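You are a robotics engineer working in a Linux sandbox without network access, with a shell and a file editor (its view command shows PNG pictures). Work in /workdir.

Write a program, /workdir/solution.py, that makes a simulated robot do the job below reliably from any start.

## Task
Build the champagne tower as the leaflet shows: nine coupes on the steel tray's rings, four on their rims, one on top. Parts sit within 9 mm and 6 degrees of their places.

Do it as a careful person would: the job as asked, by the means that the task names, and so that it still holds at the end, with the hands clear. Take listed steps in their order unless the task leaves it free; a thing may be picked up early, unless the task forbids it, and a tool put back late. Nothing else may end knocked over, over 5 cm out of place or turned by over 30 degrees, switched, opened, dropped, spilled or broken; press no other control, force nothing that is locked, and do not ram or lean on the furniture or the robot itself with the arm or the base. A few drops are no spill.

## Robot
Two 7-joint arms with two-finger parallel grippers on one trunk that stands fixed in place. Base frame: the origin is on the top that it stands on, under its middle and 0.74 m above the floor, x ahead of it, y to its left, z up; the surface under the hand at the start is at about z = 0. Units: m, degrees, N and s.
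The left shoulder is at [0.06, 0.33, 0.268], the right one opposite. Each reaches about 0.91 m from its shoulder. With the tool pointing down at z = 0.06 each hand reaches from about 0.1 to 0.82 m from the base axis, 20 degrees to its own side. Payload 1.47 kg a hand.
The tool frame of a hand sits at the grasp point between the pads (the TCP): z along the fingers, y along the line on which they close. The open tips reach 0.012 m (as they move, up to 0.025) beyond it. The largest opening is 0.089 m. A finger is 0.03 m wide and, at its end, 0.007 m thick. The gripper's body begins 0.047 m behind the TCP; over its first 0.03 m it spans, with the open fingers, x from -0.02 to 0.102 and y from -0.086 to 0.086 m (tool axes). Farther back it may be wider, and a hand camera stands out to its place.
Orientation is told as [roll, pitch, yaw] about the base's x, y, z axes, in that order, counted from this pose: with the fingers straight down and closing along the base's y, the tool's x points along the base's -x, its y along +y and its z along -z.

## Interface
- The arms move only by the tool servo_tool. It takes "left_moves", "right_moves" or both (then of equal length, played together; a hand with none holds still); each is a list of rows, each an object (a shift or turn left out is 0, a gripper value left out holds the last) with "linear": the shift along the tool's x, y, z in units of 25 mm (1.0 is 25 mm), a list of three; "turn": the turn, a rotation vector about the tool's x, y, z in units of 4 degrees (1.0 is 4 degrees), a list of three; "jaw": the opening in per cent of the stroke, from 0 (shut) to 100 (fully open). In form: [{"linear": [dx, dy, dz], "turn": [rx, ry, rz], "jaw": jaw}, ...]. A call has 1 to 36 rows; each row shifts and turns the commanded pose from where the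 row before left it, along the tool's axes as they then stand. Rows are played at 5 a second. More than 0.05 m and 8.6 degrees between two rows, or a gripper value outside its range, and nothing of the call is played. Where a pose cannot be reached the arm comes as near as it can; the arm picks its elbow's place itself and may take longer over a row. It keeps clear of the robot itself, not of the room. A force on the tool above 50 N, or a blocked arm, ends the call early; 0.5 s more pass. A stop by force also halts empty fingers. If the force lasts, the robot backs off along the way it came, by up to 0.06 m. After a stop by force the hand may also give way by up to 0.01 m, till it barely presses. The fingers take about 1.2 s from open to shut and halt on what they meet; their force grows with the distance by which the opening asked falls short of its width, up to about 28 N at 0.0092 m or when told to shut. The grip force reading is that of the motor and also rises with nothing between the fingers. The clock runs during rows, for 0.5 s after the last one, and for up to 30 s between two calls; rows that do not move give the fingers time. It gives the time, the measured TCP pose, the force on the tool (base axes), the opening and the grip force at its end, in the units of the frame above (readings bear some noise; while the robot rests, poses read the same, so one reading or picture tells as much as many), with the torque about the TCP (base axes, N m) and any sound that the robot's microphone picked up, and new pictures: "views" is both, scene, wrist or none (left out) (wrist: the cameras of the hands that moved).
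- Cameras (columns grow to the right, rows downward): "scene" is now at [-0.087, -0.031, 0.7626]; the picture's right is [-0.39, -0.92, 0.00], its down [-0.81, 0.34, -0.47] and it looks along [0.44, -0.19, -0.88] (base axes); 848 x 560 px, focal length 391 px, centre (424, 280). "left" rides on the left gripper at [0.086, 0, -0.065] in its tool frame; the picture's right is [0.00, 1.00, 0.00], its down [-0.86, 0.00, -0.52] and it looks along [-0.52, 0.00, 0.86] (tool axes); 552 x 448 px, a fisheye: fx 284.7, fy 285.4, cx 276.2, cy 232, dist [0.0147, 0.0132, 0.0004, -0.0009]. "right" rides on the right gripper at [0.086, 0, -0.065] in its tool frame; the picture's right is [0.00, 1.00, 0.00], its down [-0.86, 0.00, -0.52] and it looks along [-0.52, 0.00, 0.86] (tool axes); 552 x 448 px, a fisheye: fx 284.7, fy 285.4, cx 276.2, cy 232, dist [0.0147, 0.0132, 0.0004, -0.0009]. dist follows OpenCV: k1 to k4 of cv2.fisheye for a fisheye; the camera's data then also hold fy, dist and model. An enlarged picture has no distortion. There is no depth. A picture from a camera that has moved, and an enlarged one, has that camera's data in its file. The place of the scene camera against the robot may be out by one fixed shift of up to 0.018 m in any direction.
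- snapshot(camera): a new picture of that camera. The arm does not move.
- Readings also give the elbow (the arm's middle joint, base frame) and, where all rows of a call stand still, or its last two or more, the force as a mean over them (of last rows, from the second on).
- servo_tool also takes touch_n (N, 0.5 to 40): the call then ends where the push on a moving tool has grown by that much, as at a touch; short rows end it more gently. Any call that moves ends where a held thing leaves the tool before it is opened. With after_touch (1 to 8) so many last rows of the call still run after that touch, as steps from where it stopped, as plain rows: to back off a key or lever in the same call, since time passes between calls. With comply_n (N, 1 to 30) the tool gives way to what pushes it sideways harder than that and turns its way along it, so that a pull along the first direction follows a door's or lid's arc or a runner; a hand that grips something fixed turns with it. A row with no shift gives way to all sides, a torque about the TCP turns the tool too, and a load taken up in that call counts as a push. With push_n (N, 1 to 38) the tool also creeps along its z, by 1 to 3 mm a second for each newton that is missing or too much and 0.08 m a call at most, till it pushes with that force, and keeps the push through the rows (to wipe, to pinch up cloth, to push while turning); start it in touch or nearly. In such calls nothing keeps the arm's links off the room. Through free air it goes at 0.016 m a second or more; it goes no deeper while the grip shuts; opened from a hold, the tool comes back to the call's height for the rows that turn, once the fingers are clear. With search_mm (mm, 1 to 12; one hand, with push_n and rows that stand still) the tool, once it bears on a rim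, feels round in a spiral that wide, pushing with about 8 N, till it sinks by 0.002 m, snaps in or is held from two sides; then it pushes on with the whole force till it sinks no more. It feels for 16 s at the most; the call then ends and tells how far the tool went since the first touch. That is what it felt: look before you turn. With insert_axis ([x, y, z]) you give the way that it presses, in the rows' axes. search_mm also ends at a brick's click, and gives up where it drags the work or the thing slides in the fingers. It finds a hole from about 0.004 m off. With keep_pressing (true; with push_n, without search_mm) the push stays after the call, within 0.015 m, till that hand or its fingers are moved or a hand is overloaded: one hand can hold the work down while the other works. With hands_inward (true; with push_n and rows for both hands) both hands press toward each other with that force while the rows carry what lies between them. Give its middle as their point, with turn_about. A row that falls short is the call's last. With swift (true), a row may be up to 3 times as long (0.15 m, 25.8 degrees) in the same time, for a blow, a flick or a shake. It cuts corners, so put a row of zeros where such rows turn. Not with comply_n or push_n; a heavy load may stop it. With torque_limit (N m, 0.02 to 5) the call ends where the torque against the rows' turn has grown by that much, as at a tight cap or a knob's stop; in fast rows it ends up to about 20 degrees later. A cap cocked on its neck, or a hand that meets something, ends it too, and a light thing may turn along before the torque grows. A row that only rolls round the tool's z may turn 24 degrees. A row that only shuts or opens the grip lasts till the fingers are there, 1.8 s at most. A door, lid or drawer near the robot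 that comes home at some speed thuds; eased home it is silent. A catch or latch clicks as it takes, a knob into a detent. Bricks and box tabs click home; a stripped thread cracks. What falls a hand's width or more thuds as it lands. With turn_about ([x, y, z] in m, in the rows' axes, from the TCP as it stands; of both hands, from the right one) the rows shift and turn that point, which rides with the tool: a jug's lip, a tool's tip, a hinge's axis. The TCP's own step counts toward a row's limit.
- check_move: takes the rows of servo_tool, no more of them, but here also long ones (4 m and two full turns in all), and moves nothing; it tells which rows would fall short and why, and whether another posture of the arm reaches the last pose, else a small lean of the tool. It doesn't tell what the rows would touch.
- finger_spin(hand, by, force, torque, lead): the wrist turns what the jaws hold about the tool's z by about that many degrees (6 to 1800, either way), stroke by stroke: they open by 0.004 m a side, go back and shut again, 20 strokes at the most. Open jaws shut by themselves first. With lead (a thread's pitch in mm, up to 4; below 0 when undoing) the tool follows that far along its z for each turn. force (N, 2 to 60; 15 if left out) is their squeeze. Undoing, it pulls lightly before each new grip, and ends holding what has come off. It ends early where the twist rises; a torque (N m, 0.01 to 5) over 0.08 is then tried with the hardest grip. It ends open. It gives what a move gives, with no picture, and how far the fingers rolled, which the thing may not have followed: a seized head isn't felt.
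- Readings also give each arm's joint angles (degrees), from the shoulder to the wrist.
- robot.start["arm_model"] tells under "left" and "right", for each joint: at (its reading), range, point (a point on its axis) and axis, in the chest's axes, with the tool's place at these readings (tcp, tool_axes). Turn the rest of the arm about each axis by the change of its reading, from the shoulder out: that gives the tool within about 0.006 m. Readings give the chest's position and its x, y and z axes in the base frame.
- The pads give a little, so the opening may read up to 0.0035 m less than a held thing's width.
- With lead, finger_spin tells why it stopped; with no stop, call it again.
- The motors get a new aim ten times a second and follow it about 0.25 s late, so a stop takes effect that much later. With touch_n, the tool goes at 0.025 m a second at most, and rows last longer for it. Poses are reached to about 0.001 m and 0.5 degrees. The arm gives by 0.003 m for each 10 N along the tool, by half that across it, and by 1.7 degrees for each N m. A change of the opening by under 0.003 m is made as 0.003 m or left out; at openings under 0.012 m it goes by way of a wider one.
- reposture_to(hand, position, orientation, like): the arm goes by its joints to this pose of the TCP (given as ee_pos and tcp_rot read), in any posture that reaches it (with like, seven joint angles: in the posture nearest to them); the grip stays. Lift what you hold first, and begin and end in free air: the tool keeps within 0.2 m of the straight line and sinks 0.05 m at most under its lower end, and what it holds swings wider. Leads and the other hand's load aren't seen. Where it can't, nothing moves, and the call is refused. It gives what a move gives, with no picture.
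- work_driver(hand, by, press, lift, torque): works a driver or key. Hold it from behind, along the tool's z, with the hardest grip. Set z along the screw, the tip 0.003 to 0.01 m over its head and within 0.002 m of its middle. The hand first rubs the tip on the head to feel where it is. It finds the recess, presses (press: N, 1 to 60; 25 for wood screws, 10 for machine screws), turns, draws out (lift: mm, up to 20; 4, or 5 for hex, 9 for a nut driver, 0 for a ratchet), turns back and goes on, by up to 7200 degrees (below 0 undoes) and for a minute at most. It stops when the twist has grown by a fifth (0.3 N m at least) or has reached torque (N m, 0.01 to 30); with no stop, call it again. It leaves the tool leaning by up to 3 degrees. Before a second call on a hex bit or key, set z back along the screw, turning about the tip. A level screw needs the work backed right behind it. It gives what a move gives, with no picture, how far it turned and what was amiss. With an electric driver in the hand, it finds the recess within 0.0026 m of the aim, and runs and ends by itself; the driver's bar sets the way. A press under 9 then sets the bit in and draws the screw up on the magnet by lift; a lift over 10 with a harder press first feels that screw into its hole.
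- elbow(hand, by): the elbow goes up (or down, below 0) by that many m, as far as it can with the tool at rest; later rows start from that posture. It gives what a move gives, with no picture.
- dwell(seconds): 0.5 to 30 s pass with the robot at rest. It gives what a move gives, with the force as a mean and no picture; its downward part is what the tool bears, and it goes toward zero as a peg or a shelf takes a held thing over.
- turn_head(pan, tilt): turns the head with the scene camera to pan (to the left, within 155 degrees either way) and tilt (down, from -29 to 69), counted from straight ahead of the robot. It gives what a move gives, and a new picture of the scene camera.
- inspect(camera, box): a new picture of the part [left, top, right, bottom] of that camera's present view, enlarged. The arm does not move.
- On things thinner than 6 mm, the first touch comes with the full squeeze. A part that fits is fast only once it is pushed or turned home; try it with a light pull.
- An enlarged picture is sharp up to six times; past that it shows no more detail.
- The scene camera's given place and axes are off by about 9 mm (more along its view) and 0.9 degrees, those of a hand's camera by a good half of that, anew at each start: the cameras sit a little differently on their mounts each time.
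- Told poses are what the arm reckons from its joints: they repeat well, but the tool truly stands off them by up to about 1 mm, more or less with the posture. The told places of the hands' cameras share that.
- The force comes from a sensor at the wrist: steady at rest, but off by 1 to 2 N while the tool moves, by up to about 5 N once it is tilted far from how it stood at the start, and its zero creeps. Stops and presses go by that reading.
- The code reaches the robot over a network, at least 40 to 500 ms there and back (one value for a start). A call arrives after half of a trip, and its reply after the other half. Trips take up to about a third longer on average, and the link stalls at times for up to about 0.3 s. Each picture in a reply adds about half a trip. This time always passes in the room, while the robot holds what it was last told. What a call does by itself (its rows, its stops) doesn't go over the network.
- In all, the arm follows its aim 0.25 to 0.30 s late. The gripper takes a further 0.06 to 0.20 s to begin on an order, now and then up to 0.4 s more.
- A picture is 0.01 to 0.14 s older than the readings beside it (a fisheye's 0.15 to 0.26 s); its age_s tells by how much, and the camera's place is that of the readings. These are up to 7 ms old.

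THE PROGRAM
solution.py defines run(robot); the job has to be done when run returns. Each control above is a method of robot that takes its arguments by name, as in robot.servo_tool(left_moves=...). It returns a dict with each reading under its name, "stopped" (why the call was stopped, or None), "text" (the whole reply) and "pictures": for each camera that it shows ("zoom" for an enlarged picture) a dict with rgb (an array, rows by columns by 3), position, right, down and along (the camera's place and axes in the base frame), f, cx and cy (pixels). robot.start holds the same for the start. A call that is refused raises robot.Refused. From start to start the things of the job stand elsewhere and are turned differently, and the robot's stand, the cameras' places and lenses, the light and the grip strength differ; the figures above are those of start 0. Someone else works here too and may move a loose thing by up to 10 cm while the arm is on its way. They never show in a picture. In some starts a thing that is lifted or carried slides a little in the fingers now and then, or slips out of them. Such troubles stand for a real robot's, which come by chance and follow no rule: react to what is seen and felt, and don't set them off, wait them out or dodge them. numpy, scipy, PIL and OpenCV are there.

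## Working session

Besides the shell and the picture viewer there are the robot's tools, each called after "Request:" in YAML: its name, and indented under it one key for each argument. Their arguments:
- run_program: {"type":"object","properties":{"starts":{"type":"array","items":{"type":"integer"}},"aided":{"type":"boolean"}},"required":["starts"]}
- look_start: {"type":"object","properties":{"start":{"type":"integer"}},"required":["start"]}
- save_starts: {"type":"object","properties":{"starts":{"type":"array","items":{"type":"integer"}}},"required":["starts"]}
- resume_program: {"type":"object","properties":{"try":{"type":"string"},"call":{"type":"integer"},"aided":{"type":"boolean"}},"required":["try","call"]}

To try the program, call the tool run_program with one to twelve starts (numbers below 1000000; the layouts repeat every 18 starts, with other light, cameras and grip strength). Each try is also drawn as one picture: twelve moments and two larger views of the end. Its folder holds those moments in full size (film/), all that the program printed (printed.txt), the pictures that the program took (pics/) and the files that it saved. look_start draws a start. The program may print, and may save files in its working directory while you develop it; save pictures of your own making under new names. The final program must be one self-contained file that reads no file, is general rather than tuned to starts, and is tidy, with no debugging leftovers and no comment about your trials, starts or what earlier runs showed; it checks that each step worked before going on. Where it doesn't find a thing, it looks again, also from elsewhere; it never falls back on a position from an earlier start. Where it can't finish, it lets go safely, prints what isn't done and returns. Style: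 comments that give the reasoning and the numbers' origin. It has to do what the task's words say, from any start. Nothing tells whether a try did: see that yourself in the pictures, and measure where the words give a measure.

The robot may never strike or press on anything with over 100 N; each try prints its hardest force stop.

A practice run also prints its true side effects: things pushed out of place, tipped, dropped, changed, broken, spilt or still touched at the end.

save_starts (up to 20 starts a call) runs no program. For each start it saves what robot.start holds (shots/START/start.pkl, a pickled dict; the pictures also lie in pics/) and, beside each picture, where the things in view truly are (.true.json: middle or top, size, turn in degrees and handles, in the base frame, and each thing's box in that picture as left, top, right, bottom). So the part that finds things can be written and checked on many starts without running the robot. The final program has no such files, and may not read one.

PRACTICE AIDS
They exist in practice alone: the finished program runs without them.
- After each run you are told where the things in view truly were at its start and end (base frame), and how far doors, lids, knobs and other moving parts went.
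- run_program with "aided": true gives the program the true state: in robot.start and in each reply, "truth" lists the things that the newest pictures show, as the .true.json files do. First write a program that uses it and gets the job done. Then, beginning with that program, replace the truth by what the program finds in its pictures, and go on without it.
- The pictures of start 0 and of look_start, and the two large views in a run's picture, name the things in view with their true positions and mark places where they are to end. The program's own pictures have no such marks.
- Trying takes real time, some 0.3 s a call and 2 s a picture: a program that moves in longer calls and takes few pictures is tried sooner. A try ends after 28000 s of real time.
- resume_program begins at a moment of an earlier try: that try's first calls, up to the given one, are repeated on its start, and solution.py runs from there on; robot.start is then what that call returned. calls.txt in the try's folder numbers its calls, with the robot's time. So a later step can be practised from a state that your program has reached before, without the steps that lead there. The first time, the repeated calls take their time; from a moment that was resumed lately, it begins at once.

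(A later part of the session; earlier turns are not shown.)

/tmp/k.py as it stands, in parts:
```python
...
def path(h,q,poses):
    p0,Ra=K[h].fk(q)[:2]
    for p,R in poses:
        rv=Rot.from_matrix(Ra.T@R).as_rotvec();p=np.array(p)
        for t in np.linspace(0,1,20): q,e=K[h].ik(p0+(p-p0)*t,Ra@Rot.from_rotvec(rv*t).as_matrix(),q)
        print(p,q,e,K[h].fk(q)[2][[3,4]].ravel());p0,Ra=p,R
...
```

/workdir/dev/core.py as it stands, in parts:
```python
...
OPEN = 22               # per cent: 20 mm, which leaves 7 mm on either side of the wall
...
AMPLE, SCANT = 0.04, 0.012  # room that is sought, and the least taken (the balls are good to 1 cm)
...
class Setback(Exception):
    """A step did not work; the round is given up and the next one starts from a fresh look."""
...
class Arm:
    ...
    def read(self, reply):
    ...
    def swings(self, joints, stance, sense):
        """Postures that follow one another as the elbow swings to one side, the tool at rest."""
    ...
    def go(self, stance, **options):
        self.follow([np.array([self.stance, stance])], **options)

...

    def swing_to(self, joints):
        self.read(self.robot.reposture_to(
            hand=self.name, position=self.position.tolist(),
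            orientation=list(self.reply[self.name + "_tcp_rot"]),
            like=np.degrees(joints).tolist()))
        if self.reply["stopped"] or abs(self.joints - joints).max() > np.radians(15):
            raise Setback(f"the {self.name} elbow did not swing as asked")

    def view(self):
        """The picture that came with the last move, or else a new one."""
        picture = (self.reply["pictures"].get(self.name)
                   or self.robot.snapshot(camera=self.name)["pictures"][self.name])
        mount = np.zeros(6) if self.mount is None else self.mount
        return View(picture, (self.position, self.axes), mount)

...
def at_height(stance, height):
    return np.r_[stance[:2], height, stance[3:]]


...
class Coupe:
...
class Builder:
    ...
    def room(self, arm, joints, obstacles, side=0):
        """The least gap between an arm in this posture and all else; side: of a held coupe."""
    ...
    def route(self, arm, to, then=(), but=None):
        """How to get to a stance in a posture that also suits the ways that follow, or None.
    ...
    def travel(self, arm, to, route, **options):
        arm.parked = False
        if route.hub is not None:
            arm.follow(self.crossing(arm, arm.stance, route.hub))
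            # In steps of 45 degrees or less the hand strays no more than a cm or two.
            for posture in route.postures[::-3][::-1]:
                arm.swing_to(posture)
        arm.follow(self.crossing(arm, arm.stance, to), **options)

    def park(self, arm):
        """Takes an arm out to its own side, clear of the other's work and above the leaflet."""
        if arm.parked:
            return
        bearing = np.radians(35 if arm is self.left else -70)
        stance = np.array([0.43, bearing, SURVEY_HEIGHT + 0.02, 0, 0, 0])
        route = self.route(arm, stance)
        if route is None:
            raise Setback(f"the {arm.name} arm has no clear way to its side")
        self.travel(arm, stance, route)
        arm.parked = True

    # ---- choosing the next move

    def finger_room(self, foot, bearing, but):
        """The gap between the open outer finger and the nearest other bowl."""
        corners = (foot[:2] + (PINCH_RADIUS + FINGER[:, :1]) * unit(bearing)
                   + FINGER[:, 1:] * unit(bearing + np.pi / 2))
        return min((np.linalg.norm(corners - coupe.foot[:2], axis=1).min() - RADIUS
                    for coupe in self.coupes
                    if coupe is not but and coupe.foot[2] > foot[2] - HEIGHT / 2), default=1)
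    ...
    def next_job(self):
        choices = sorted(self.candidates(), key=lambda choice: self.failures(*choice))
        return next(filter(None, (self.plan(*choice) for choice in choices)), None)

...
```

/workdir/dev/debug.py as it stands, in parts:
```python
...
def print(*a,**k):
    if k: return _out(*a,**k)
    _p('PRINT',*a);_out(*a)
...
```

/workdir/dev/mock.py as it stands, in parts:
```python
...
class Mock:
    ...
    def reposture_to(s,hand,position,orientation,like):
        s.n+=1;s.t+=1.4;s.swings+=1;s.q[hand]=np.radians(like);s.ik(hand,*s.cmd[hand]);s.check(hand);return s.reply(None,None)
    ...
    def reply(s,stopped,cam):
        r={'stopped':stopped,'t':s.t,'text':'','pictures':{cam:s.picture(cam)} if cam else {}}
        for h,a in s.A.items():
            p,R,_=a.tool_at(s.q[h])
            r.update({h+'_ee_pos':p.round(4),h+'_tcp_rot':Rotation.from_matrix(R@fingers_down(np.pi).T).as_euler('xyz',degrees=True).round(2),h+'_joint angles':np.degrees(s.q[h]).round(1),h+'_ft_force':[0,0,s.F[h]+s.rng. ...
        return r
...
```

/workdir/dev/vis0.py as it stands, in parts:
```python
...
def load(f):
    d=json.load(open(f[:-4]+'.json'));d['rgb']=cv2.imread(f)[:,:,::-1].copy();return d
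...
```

```bash
cd /workdir && python3 - <<'E'
import json,numpy as np,cv2
im=np.full((700,500,3),255,np.uint8)
P=lambda x,y:(int(400-x*500-50),int(200-y*500))
P=lambda x,y:(int(100+x*500),int(200-y*500))
out=[]
for s in range(18):
    T=json.load(open(f'/workdir/shots/{s}/pics/000_scene.true.json'));T=T if isinstance(T,list) else T['things']
    C=np.array([t['centre'][:2] for t in T if 'coupe' in t['name']])
    dr=np.hypot(C[:,0]-.06,C[:,1]+.33);dl=np.hypot(C[:,0]-.06,C[:,1]-.33)
    print(s,'far R',dr[C[:,1]<-.3].max().round(3),'near R',C[dr.argmin()],dr.min().round(3),'near L',C[dl.argmin()],dl.min().round(3),'min x',C[C[:,0].argmin()])
E
python3 - <<'E'
s=open('/workdir/dev/core.py').read()
def rep(a,b):
    global s
    assert s.count(a)==1,(s.count(a),a)
    s=s.replace(a,b)
rep('''            # In steps of 45 degrees or less the hand strays no more than a cm or two.
            for posture in route.postures[::-3][::-1]:
                arm.swing_to(posture)
''','''            arm.swing_through(route.postures)
''')
a=s.index("    def swing_to(self, joints):");b=s.index("    def view(self):")
s=s[:a]+'''    def swing_through(self, postures):
        # In steps of 45 degrees or less the hand strays no more than a cm or two.
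        for joints in postures[::-3][::-1]:
            self.read(self.robot.reposture_to(
                hand=self.name, position=self.position.tolist(),
                orientation=list(self.reply[self.name + "_tcp_rot"]),
                like=np.degrees(joints).tolist()))
            if self.reply["stopped"] or abs(self.joints - joints).max() > np.radians(15):
                raise Setback(f"the {self.name} elbow did not swing as asked")

'''+s[b:]
rep('''        self.travel(arm, stance, route)
        arm.parked = True
''','''        self.travel(arm, stance, route)
        arm.parked = True
        # The shoulder bulges to one side, which faces away from the middle of the bench, and so
        # from the other hand, while the first joint reads -80 degrees or less.
        postures, obstacles = [arm.joints], self.obstacles(arm)
        for joints in arm.swings(arm.joints, arm.stance, -1):
            if postures[-1][0] < np.radians(-80) or self.room(arm, joints, obstacles) < 2 * SCANT:
                break
            postures.append(joints)
        arm.swing_through(postures[1:])
''')
open('/workdir/dev/core.py','w').write(s)
E
cat > /tmp/g.py <<'E'
import sys;sys.path.insert(0,'/workdir/dev')
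from mock import *
import multiprocessing as mp
def f(xy):
    m=Mock(0,0);b=Builder(m);m.feet=[]
    b.left.mount=b.right.mount=np.zeros(6);b.tray=(.335-.3j,1+0j)
    for arm in (b.right,b.left): arm.go(at_height(arm.stance,.36),jaw=OPEN)
    b.park(b.right);b.park(b.left)
    b.coupes=[Coupe(np.r_[xy,0],0,.1)];t=time.process_time()
    j=b.next_job()
    return xy,j and j.arm.name[0]+('b' if isinstance(j.goal,np.ndarray) else '0'),round(time.process_time()-t),np.degrees(b.left.joints).round(),np.degrees(b.right.joints).round()
xs=[.04,.07,.1,.13,.16];ys=[.24,.21,.18,.12,.06,0,-.06,-.12,-.16,-.19,-.22]
pts=[(x,y) for y in ys for x in xs if np.hypot(x-.06,abs(y)-.33)>.125 and np.hypot(x,y)>.1]
with mp.Pool(2) as p: R=p.map(f,pts,1)
print(R[0][3:],R[-1][3:]);R={r[0]:r for r in R}
for y in ys: print(f'{y:5}',*[f'{R[x,y][1]}/{R[x,y][2]}'.ljust(9) if (x,y) in R else '.'.ljust(9) for x in xs])
E
export OMP_NUM_THREADS=1 OPENBLAS_NUM_THREADS=1; python3 /tmp/g.py
```

```text
0 far R 0.555 near R [ 0.059 -0.16 ] 0.17 near L [0.224 0.25 ] 0.182 min x [ 0.059 -0.16 ]
1 far R 0.616 near R [ 0.093 -0.167] 0.166 near L [0.176 0.124] 0.236 min x [ 0.093 -0.167]
2 far R 0.6 near R [ 0.095 -0.127] 0.206 near L [0.198 0.092] 0.275 min x [ 0.095 -0.127]
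3 far R 0.541 near R [ 0.106 -0.125] 0.21 near L [0.131 0.131] 0.211 min x [ 0.106 -0.125]
4 far R 0.627 near R [ 0.208 -0.566] 0.279 near L [0.168 0.224] 0.151 min x [0.168 0.224]
5 far R 0.546 near R [ 0.217 -0.532] 0.256 near L [0.141 0.156] 0.192 min x [0.141 0.156]
6 far R 0.564 near R [ 0.189 -0.553] 0.258 near L [0.121 0.194] 0.149 min x [0.121 0.194]
7 far R 0.573 near R [ 0.197 -0.533] 0.245 near L [0.226 0.197] 0.213 min x [ 0.15  -0.067]
8 far R 0.56 near R [ 0.202 -0.529] 0.244 near L [0.249 0.198] 0.231 min x [ 0.134 -0.083]
9 far R 0.579 near R [ 0.214 -0.525] 0.248 near L [0.151 0.211] 0.15 min x [0.151 0.211]
10 far R 0.546 near R [ 0.198 -0.499] 0.218 near L [0.266 0.273] 0.214 min x [ 0.104 -0.043]
11 far R 0.601 near R [ 0.068 -0.148] 0.182 near L [0.208 0.169] 0.219 min x [ 0.068 -0.148]
12 far R 0.615 near R [ 0.109 -0.133] 0.203 near L [0.175 0.23 ] 0.152 min x [ 0.109 -0.133]
13 far R 0.628 near R [ 0.057 -0.174] 0.156 near L [0.158 0.068] 0.28 min x [ 0.057 -0.174]
14 far R 0.555 near R [ 0.11  -0.094] 0.241 near L [0.337 0.201] 0.306 min x [ 0.11  -0.094]
15 far R 0.538 near R [ 0.2   -0.489] 0.212 near L [0.189 0.186] 0.193 min x [0.188 0.019]
16 far R 0.57 near R [ 0.079 -0.197] 0.134 near L [0.088 0.089] 0.243 min x [ 0.079 -0.197]
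17 far R 0.573 near R [ 0.07  -0.156] 0.174 near L [0.18 0.19] 0.184 min x [ 0.07  -0.156]
(array([-89., -14.,  47., 105.,  10.,  85.,  -9.]), array([-81.,  -9.,  10., 105.,   2.,  84.,  -2.])) (array([-89., -14.,  47., 105.,  10.,  85.,  -9.]), array([-81.,  -9.,  10., 105.,   2.,  84.,  -2.]))
 0.24 .         .         .         .         None/0   
 0.21 .         .         None/6    None/6    r0/4     
 0.18 r0/3      r0/0      r0/3      l0/0      l0/0     
 0.12 l0/1      l0/0      l0/0      l0/0      l0/0     
 0.06 .         .         l0/0      l0/0      l0/0     
    0 .         .         .         r0/4      r0/1     
-0.06 .         .         r0/3      r0/1      r0/3     
-0.12 l0/0      l0/0      l0/0      l0/0      l0/0     
-0.16 l0/0      l0/0      l0/0      l0/0      l0/0     
-0.19 l0/0      l0/0      l0/0      l0/0      l0/0     
-0.22 .         .         .         None/0    None/20  
```

```bash
cd /workdir; ls; wc -l dev/*.py; sed -n 1,420p dev/core.py
```

```text
dev
pics
runs
shots
solution.py
start0
    26 dev/base.py
    20 dev/base2.py
  1147 dev/core.py
  1019 dev/core_v1.py
    49 dev/debug.py
    25 dev/kin.py
   169 dev/mock.py
    24 dev/rp.py
    41 dev/vis0.py
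  2520 total
"""Builds the champagne tower: nine coupes on the tray's rings, four on their rims, one on top.

The bowl (88 mm) is as wide as the open jaws, so a coupe is pinched at its rim from above, one
finger inside and one outside. Everything is located by the hand cameras, from the gold bands of
the coupes and the gold rings of the tray: a circle of known size gives its place in space from
a single picture. The coupe in the hand is measured the same way, so a slide in the fingers is
seen and made up for. Each round of the main loop moves one coupe and then looks at the result;
whatever is found missing or out of place becomes the work of a later round.

Lengths are in m, angles in radians, places in the base frame unless a comment says otherwise.
"""
from dataclasses import dataclass
from itertools import permutations, product

import cv2
import numpy as np
from scipy.ndimage import map_coordinates, maximum_filter
from scipy.optimize import least_squares
from scipy.spatial.transform import Rotation

# The coupe and the tray, as measured in pictures from several sides.
HEIGHT, RADIUS = 0.111, 0.044
BAND_RADIUS, BAND_HEIGHT = 0.0429, 0.1087   # middle line of the gold band, above the sole
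RING_RADIUS, PITCH = 0.0383, 0.092          # the pitch leaves 4 mm between two bowls
MAT, TRAY_HALF = 0.0035, 0.155              # height of the tray's floor; half of its width
# The leaflet's tiers as (tier, x, y), in pitches from the tray's middle.
PLACES = [(tier, x - (2 - tier) / 2, y - (2 - tier) / 2)
          for tier in range(3) for x in range(3 - tier) for y in range(3 - tier)]
IN_PLACE = 0.006        # the 9 mm allowed, less 3 mm for the error of a sighting

# The pinch. The bowl's wall is upright for its top 17 mm and the shut tips reach 25 mm past the
# TCP, so a TCP 9 mm above the rim takes all of that wall but stays off the slope below it.
TIPS = 0.025
PINCH_HEIGHT = HEIGHT + 0.009
PINCH_RADIUS = 0.0405   # flat pads on a round wall stand 7 mm apart; this is their middle
OPEN = 22               # per cent: 20 mm, which leaves 7 mm on either side of the wall
HELD_GAP = (0.002, 0.012)   # the opening reads about 5.5 mm on a rim, and 0 on nothing
# Corners of the open outer finger, as (outward, sideways) from the TCP.
FINGER = np.array([[0.010, -0.015], [0.010, 0.015], [0.017, -0.015], [0.017, 0.015],
                   [0.023, -0.010], [0.023, 0.010], [0.023, 0.0]])

# Balls that cover the right arm stretched straight up, as (link, x, y, z, radius) from the
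# shoulder, drawn over pictures of the arm; the left arm is its mirror image.
ARM_BALLS = np.array([
    [0, 0, 0, -0.22, 0.05], [0, 0, 0, -0.14, 0.05], [1, 0, 0, -0.07, 0.05], [1, 0, 0, 0, 0.05],
    [2, 0, 0.085, 0, 0.05], [2, 0, 0.08, 0.1, 0.05], [2, 0, 0, 0.125, 0.05],
    [2, 0, 0, 0.19, 0.05], [3, 0, 0.02, 0.24, 0.05], [3, 0.053, 0.035, 0.293, 0.05],
    [4, 0.053, -0.07, 0.293, 0.045], [4, -0.025, -0.07, 0.39, 0.045], [4, -0.025, 0, 0.395, 0.05],
    [5, -0.025, 0, 0.5, 0.05], [5, -0.025, -0.055, 0.635, 0.045], [6, -0.025, 0, 0.635, 0.045],
    [6, -0.101, 0, 0.62, 0.045], [6, -0.101, 0, 0.7, 0.045]])
COLUMN, LIMBS = slice(0, 7), slice(7, 17)   # the balls at the shoulder; those that swing wide
# Balls round the hand, as (x, y, z, radius) in the tool frame: flange, body, camera, plug.
HAND_BALLS = np.array([[0, 0, -0.14, 0.05], [0, 0.025, -0.08, 0.04], [0, -0.025, -0.08, 0.04],
                       [0.09, 0, -0.072, 0.025], [-0.045, 0, -0.1, 0.025]])
HEAD_POST = np.array([[-0.19 * z, 0, z, 0.06] for z in np.arange(0.03, 0.8, 0.05)])
WALL_X = -0.19          # the bench's back edge; a folded arm's elbow can reach the wall behind it
# The leaflet is the tallest loose thing but for the tower. The limbs stay above its top everywhere,
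# and the hand does in the corner where it stands, behind and to the right of the right shoulder.
LEAFLET_CORNER = np.array([0.09, -0.4, 0.265])
AMPLE, SCANT = 0.04, 0.012  # room that is sought, and the least taken (the balls are good to 1 cm)
HEADROOM = 0.03         # under the tips or a carried foot: allows for a slide in the fingers
HUB = 0.45              # from this far out of the shoulder the elbow is free to swing either way
LOOK_HEIGHT, SURVEY_HEIGHT = 0.26, 0.34
TOUCH = 3.5             # N: above the force sensor's error in motion, too little to harm a coupe

UP = np.array([0.0, 0.0, 1.0])
SPOKES = np.exp(2j * np.pi * np.arange(72) / 72)


class Setback(Exception):
    """A step did not work; the round is given up and the next one starts from a fresh look."""


def rotation(vector):
    return cv2.Rodrigues(np.asarray(vector, float))[0]


def rotation_vector(matrix):
    return Rotation.from_matrix(matrix).as_rotvec()


def wrapped(angle):
    return (angle + np.pi) % (2 * np.pi) - np.pi


def unit(angle):
    return np.array([np.cos(angle), np.sin(angle)])


def apart(a, b):
    """The distance between two points as seen from above."""
    return float(np.hypot(a[0] - b[0], a[1] - b[1]))


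def fingers_down(heading):
    """The tool's axes with the fingers straight down and the camera on the side of heading."""
    c, s = unit(heading)
    return np.array([[c, s, 0], [s, -c, 0], [0, 0, -1]])


def righting(axis):
    """The least rotation that makes axis point up."""
    normal = np.cross(axis, UP)
    return rotation(normal / np.sinc(np.arccos(min(axis[2], 1.0)) / np.pi))


def circle(centre, axis, radius):
    return centre + radius * np.c_[SPOKES.real, SPOKES.imag] @ righting(axis)[:2]


def ball_gap(these, those):
    """The least gap between two sets of balls, each given as rows of (x, y, z, radius)."""
    distance = np.linalg.norm(these[:, None, :3] - those[None, :, :3], axis=2)
    return (distance - these[:, 3:] - those[:, 3]).min()


def hand_balls(position, axes):
    return np.c_[position + HAND_BALLS[:, :3] @ axes.T, HAND_BALLS[:, 3]]


def clearance(balls, obstacles):
    """The least gap between these balls and the obstacles, the wall and the leaflet."""
    robot, bowls = obstacles
    wide = np.linalg.norm(balls[:, None, :2] - bowls[:, :2], axis=2) - RADIUS
    high = balls[:, 2:3] - bowls[:, 2]
    to_bowls = np.hypot(np.maximum(wide, 0), np.maximum(high, 0)).min(1, initial=1)
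    to_leaflet = np.linalg.norm(np.maximum(balls[:, :3] - LEAFLET_CORNER, 0), axis=1)
    to_room = np.min([to_bowls, to_leaflet, balls[:, 0] - WALL_X], axis=0) - balls[:, 3]
    return min(to_room.min(), ball_gap(balls, robot))


# ---------------------------------------------------------------------------------- seeing

class View:
    """A picture of a hand camera, with the means to find gold circles in it."""

    def __init__(self, picture, tool, mount):
        self.lens, self.tool = picture, tool
        axes = np.array([picture["right"], picture["down"], picture["along"]], float).T
        self.told = np.array(picture["position"], float), Rotation.from_matrix(axes).as_matrix()
        self.remount(mount)
        # Gold lacks blue. A log ratio ignores shading, and the top-hat removes colour cast and
        # broad tints such as the floor's; it is wider than the band at its nearest (15 px).
        rgb = cv2.GaussianBlur(np.asarray(picture["rgb"], np.float32), (0, 0), 0.6)
        warmth = np.log((0.6 * rgb[..., 0] + 0.4 * rgb[..., 1] + 25) / (rgb[..., 2] + 25))
        disc = cv2.getStructuringElement(cv2.MORPH_ELLIPSE, (23, 23))
        self.gold = cv2.morphologyEx(warmth, cv2.MORPH_TOPHAT, disc)

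    def remount(self, mount):
        """Corrects the camera's told pose by a shift and a turn in its own axes."""
        position, axes = self.told
        self.position, self.axes = position + axes @ mount[:3], axes @ rotation(mount[3:])

    def project(self, points):
        ray = (points - self.position) @ self.axes
        off_axis = np.hypot(ray[..., 0], ray[..., 1]) + 1e-12
        angle = np.arctan2(off_axis, ray[..., 2])
        scale = angle * np.polyval([*self.lens["dist"][::-1], 1], angle ** 2) / off_axis
        return (ray[..., :2] * scale[..., None] * [self.lens["f"], self.lens["fy"]]
                + [self.lens["cx"], self.lens["cy"]])

    def sees(self, points):
        """Which points lie in the picture and are not hidden by the hand itself."""
        pixels, size = self.project(points), np.array(self.gold.shape[::-1])
        framed = ((pixels > 5) & (pixels < size - 6)).all(-1)
        framed &= np.linalg.norm(pixels - size / 2, axis=-1) < 0.53 * size[0]   # dark corners
        eye, far = ((p - self.tool[0]) @ self.tool[1] for p in (self.position, points))
        # Where the ray crosses the plane of the fingers' near edges, 15 mm from the TCP.
        share = (eye[0] - 0.015) / np.maximum(eye[0] - far[..., 0], 1e-6)
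        y, z = (eye[k] + share * (far[..., k] - eye[k]) for k in (1, 2))
        hidden = (z < TIPS) & (abs(y) < 0.023) | (z < -0.022) & (abs(y) < 0.06) | (z < -0.04)
        return framed & ~(hidden & (share < 1))

    def sample(self, pixels):
        return map_coordinates(self.gold, [pixels[..., 1], pixels[..., 0]], order=1)

    def trace(self, points, reach):
        """Seeks the middle of a gold line within reach px to either side of a closed curve."""
        pixels = self.project(points)
        along = np.roll(pixels, -1, 0) - np.roll(pixels, 1, 0)
        normals = along[:, ::-1] * [-1, 1] / np.linalg.norm(along, axis=1)[:, None]
        offsets = np.arange(-reach - 10, reach + 10.1, 0.5)
        profile = self.sample(pixels[:, None] + offsets[:, None] * normals[:, None])
        nearness = np.where(abs(offsets) <= reach, 1 - 0.3 * (offsets / reach) ** 2, 0)
        peak = np.argmax(profile * nearness, axis=1)[:, None]
        height = np.take_along_axis(profile, peak, 1)
        # The line is the run of samples above half the peak; clipping evens out its highlights.
        run = np.cumsum(profile < height / 2, axis=1)
        weight = np.clip(profile - height / 2, 0, height / 5)
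        weight *= run == np.take_along_axis(run, peak, 1)
        middle = weight @ offsets / (weight.sum(1) + 1e-9)
        found = (height[:, 0] > 0.18) & self.sees(points)   # gold gives 0.4 to 1, grain under 0.1
        return found, (pixels + middle[:, None] * normals)[found], normals[found]

    def fit(self, centre, axis, radius, play, frame):
        """Fits a circle from a close guess. play tells how far that may be off: along the three
        axes of frame, and round its first two.

        Returns its centre and axis, or None unless most of what should show of it does."""
        def shape(x):
            step = x * play
            return centre + frame @ step[:3], rotation(frame[:, :2] @ step[3:]) @ axis

        def misses(x):
            return ((self.project(circle(*shape(x), radius)[found]) - marks) * normals).sum(1)

        def cost(x):    # Cauchy's loss: marks that belong to some other line count for little
            miss = misses(x) / (reach / 5)
            return np.r_[reach / 5 * np.sign(miss) * np.sqrt(np.log1p(miss ** 2)), x]

        x = np.zeros(5)
        for reach in (6, 4, 2.5):
            found, marks, normals = self.trace(circle(*shape(x), radius), reach)
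            if found.sum() < 24:    # a third of the circle
                return None
            x = least_squares(cost, x, x_scale="jac", max_nfev=8).x
        agreeing = (abs(misses(x)) < 1).sum()
        showing = self.sees(circle(*shape(x), radius)).sum()
        return shape(x) if agreeing >= max(24, 0.6 * showing) else None

    def find(self, height, radius, play=0.001):
        """The centres of the level gold circles of this radius that lie at about this height."""
        cell = 0.002
        reach = min(0.42, 1.6 * (self.position[2] - height))    # flatter views fit badly
        if reach < 2 * radius:
            return []
        steps = np.arange(-reach, reach, cell)
        grid = np.stack(np.broadcast_arrays(self.position[0] + steps[:, None],
                                            self.position[1] + steps, height), -1)
        seen = self.sees(grid).astype(np.float32)
        gold = np.minimum(self.sample(self.project(grid)) / 0.35, 1) * seen
        span = np.arange(-25, 26) * cell
        hoop = np.maximum(0, 1 - abs(np.hypot(span[:, None], span) - radius) / cell)
        gold, seen = (cv2.filter2D(layer, -1, hoop / hoop.sum(), borderType=cv2.BORDER_CONSTANT)
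                      for layer in (gold, seen))
        score = gold / np.maximum(seen, 0.5)
        centres = []
        for guess in grid[(score > 0.45) & (score == maximum_filter(score, 21))]:
            fitted = self.fit(guess, UP, radius, [0.02, 0.02, play, 0.005, 0.005], np.eye(3))
            # Circles of another tier can look alike, but their size puts them cm off this plane.
            if fitted and abs(fitted[0][2] - height) < 0.007 + play and fitted[1][2] > 0.98:
                if all(apart(fitted[0], other) > 0.03 for other in centres):
                    centres.append(fitted[0])
        return centres

    def find_held(self, last):
        """The held coupe's band as (centre, axis) in the tool frame, or None; last is a guess."""
        def refine(centre, axis, lean):
            # The fingers hide too much of the band for its size to tell its distance well. That
            # its wall runs between the pads settles it.
            centre = origin + axes @ [centre[0], side * PINCH_RADIUS, centre[2]]
            fitted = self.fit(centre, axes @ axis, BAND_RADIUS, [0.01, 0.0005, 0.01, lean, 0.2], axes)
            return fitted and ((fitted[0] - origin) @ axes, fitted[1] @ axes)

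        origin, axes = self.tool
        side = np.sign(last[0][1])
        # It may have slid along the pads or swung about the pinch: all such poses are scored.
        pinch = np.array([0, 0, PINCH_HEIGHT - BAND_HEIGHT])
        hoop = circle(np.array([0, side * PINCH_RADIUS, 0]), UP, BAND_RADIUS)[::2]
        turns = Rotation.from_rotvec(np.radians(list(product(
            range(-12, 13, 3), range(-30, 31, 3), [0])))).as_matrix()
        shifts = pinch + np.array(list(product(np.arange(-0.009, 0.01, 0.003), [0],
                                               np.arange(-0.003, 0.016, 0.002))))
        hoops = (hoop @ turns.transpose(0, 2, 1))[:, None] + shifts[None, :, None]
        score = np.minimum(self.sample(self.project(origin + hoops @ axes.T)), 0.8).mean(-1)
        turn, shift = np.unravel_index(np.argmax(score), score.shape)
        for guess in ((hoops[turn, shift].mean(0), -turns[turn][:, 2]), last):
            grip = refine(*guess, 0.03)
            # A sideways lean of up to 3 degrees is the fit's own: the wall lies flat on the pad.
            if grip and abs(grip[1][1]) < 0.06:
                return refine(grip[0], grip[1] * [1, 0, 1] / np.hypot(*grip[1][::2]), 0.003) or grip
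            if grip:
                return grip
        return None


def calibrate(views):
    """Finds how a camera truly sits on its mount (told to some 5 mm and half a degree).

    With the right correction every band and ring lies at its known height, and at one and the
    same place in all views; as the hand turns between them, that fixes all six numbers."""
    def misses(mount):
        for view in views:
            view.remount(mount)
        points = np.array([view.position + view.axes @ ray for view, ray, _ in sightings])
        same = twins / twins.sum(1, keepdims=True)
        return np.r_[(points - same @ points)[:, :2].ravel() / 0.001,
                     (points[:, 2] - heights) / 0.001, mount[:3] / 0.02, mount[3:] / 0.03]

    mount = np.zeros(6)
    for play in (0.02, 0.01):   # the second pass is free of the first one's tilt
        sightings = [(view, (centre - view.position) @ view.axes, centre)
                     for view in views
                     for height, radius in ((BAND_HEIGHT, BAND_RADIUS), (MAT, RING_RADIUS))
                     for centre in view.find(height, radius, play)
                     if apart(centre, view.position) < 0.3]
        if len(sightings) < 8:
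            return None
        centres = np.array([centre for _, _, centre in sightings])
        heights = np.where(centres[:, 2] > BAND_HEIGHT / 2, BAND_HEIGHT, MAT)
        twins = np.linalg.norm(centres[:, None] - centres, axis=2) < 2 * play
        if (twins.sum(1) > 1).sum() < 6:
            return None
        mount = least_squares(misses, mount, loss="cauchy", x_scale=0.001).x
    return mount if np.median(abs(misses(mount))) < 1.5 else None


def fit_tray(rings):
    """The tray's middle and its x direction, as complex numbers, from seven or more rings."""
    points = np.array([complex(*ring[:2]) for ring in rings])
    grid = PITCH * np.array([complex(x, y) for tier, x, y in PLACES if tier == 0])
    for middle, other in permutations(points, 2):
        step = other - middle
        if abs(abs(step) - PITCH) > 0.004 or abs(np.angle(step)) > 0.8:
            continue
        node, point = np.nonzero(abs(middle + grid[:, None] * step / abs(step) - points) < 0.006)
        if len(set(node)) >= 7:     # a grid that is one ring off would match six at most
            model, seen = grid[node], points[point]
            turn = np.vdot(model - model.mean(), seen - seen.mean())
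            return seen.mean() - model.mean() * turn / abs(turn), turn / abs(turn)
    return None


# ---------------------------------------------------------------------------------- moving

class Arm:
    """One arm: its readings, a model of its links, and its moves.

    Poses are planned as stances about the shoulder: (distance, bearing, height, twist, tilt x,
    tilt y), where twist is the camera's side counted from straight outward. A line between two
    stances curves round the shoulder and never winds the wrist through its stop at 175 degrees.
    A way is a list of legs, and a leg an array of stances."""

    def __init__(self, robot, name):
        self.robot, self.name = robot, name
        self.side = 1 if name == "left" else -1
        self.mount = None       # the camera's correction, once it is known
        self.grip = None        # the held coupe's band, (centre, axis) in the tool frame
        self.parked = False
        model, chest = robot.start["arm_model"][name], np.array(robot.start["chest position"])
        self.model_joints, self.limits = np.radians(model["at"]), np.radians(model["range"])
        self.pivots, self.hinges = chest + model["point"], np.array(model["axis"], float)
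        self.model_tool = chest + model["tcp"], np.array(model["tool_axes"], float).T
        self.shoulder = self.pivots[0]
        self.links = ARM_BALLS[:, 0].astype(int)
        turns, shifts = (part[self.links] for part in self.frames(np.zeros(7)))
        centres = self.shoulder + ARM_BALLS[:, 1:4] * [1, -self.side, 1]
        self.centres = np.einsum("nji,nj->ni", turns, centres - shifts)
        self.read(robot.start)

    def read(self, reply):
        self.reply = reply
        self.position = np.array(reply[self.name + "_ee_pos"], float)
        turn = Rotation.from_euler("xyz", reply[self.name + "_tcp_rot"], degrees=True)
        self.axes = turn.as_matrix() @ fingers_down(np.pi)
        self.joints = np.radians(reply[self.name + "_joint angles"])
        self.lift_force = reply[self.name + "_ft_force"][2]
        self.gap = reply[self.name + "_finger_gap"]
        self.stance = self.stance_of(self.position, self.axes)

    def stance_of(self, position, axes):
        x, y = position[:2] - self.shoulder[:2]
        level = righting(-axes[:, 2])
        camera = level @ axes[:, 0]
        bearing = np.arctan2(y, x)
        twist = wrapped(np.arctan2(camera[1], camera[0]) - bearing)
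        return np.r_[np.hypot(x, y), bearing, position[2], twist, -rotation_vector(level)[:2]]

    def pose_of(self, stance):
        distance, bearing, height, twist, *tilt = stance
        return (np.r_[self.shoulder[:2] + distance * unit(bearing), height],
                rotation([*tilt, 0]) @ fingers_down(bearing + twist))

    def frames(self, joints):
        """How each link has turned and shifted from where the arm's model has it."""
        turns, shifts = [np.eye(3)], [np.zeros(3)]
        for pivot, hinge, angle in zip(self.pivots, self.hinges, joints - self.model_joints):
            turn = turns[-1] @ rotation(hinge * angle)
            shifts.append(shifts[-1] + (turns[-1] - turn) @ pivot)
            turns.append(turn)
        return np.array(turns), np.array(shifts)

    def tool_at(self, joints):
        """The tool's position and axes, and the Jacobian."""
        turns, shifts = self.frames(joints)
        position = turns[7] @ self.model_tool[0] + shifts[7]
        pivots = np.einsum("nij,nj->ni", turns[:7], self.pivots) + shifts[:7]
        hinges = np.einsum("nij,nj->ni", turns[:7], self.hinges)
        jacobian = np.vstack([np.cross(hinges, position - pivots).T, hinges.T])
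        return position, turns[7] @ self.model_tool[1], jacobian

    def track(self, joints, stance):
        """Foresees the joints at a nearby stance: the servo takes the least joint motion."""
        position, axes = self.pose_of(stance)
        for _ in range(2):
            at, turned, jacobian = self.tool_at(joints)
            error = np.r_[position - at, cv2.Rodrigues(axes @ turned.T)[0].ravel()]
            joints = joints + jacobian.T @ np.linalg.solve(
                jacobian @ jacobian.T + 1e-6 * np.eye(6), error)
        return joints

    def swings(self, joints, stance, sense):
        """Postures that follow one another as the elbow swings to one side, the tool at rest."""
        direction = sense * np.array([1.0, 0, -1, 0, 0, 0, 0])
        for _ in range(16):
            free = np.linalg.svd(self.tool_at(joints)[2])[2][6]
            direction = free * np.sign(free @ direction)
            joints = self.track(joints + 0.25 * direction, stance)
            yield joints

    def balls(self, joints):
        """Balls round the arm, and the tool's pose."""
        turns, shifts = self.frames(joints)
        centres = np.einsum("nij,nj->ni", turns[self.links], self.centres) + shifts[self.links]
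        return (np.c_[centres, ARM_BALLS[:, 4]],
                (turns[7] @ self.model_tool[0] + shifts[7], turns[7] @ self.model_tool[1]))

    def paces(self, leg, step, eased=False):
        """Stances along a leg, at most step and 7.5 degrees apart (a row may turn 8.6)."""
        change = np.diff(leg, axis=0)
```

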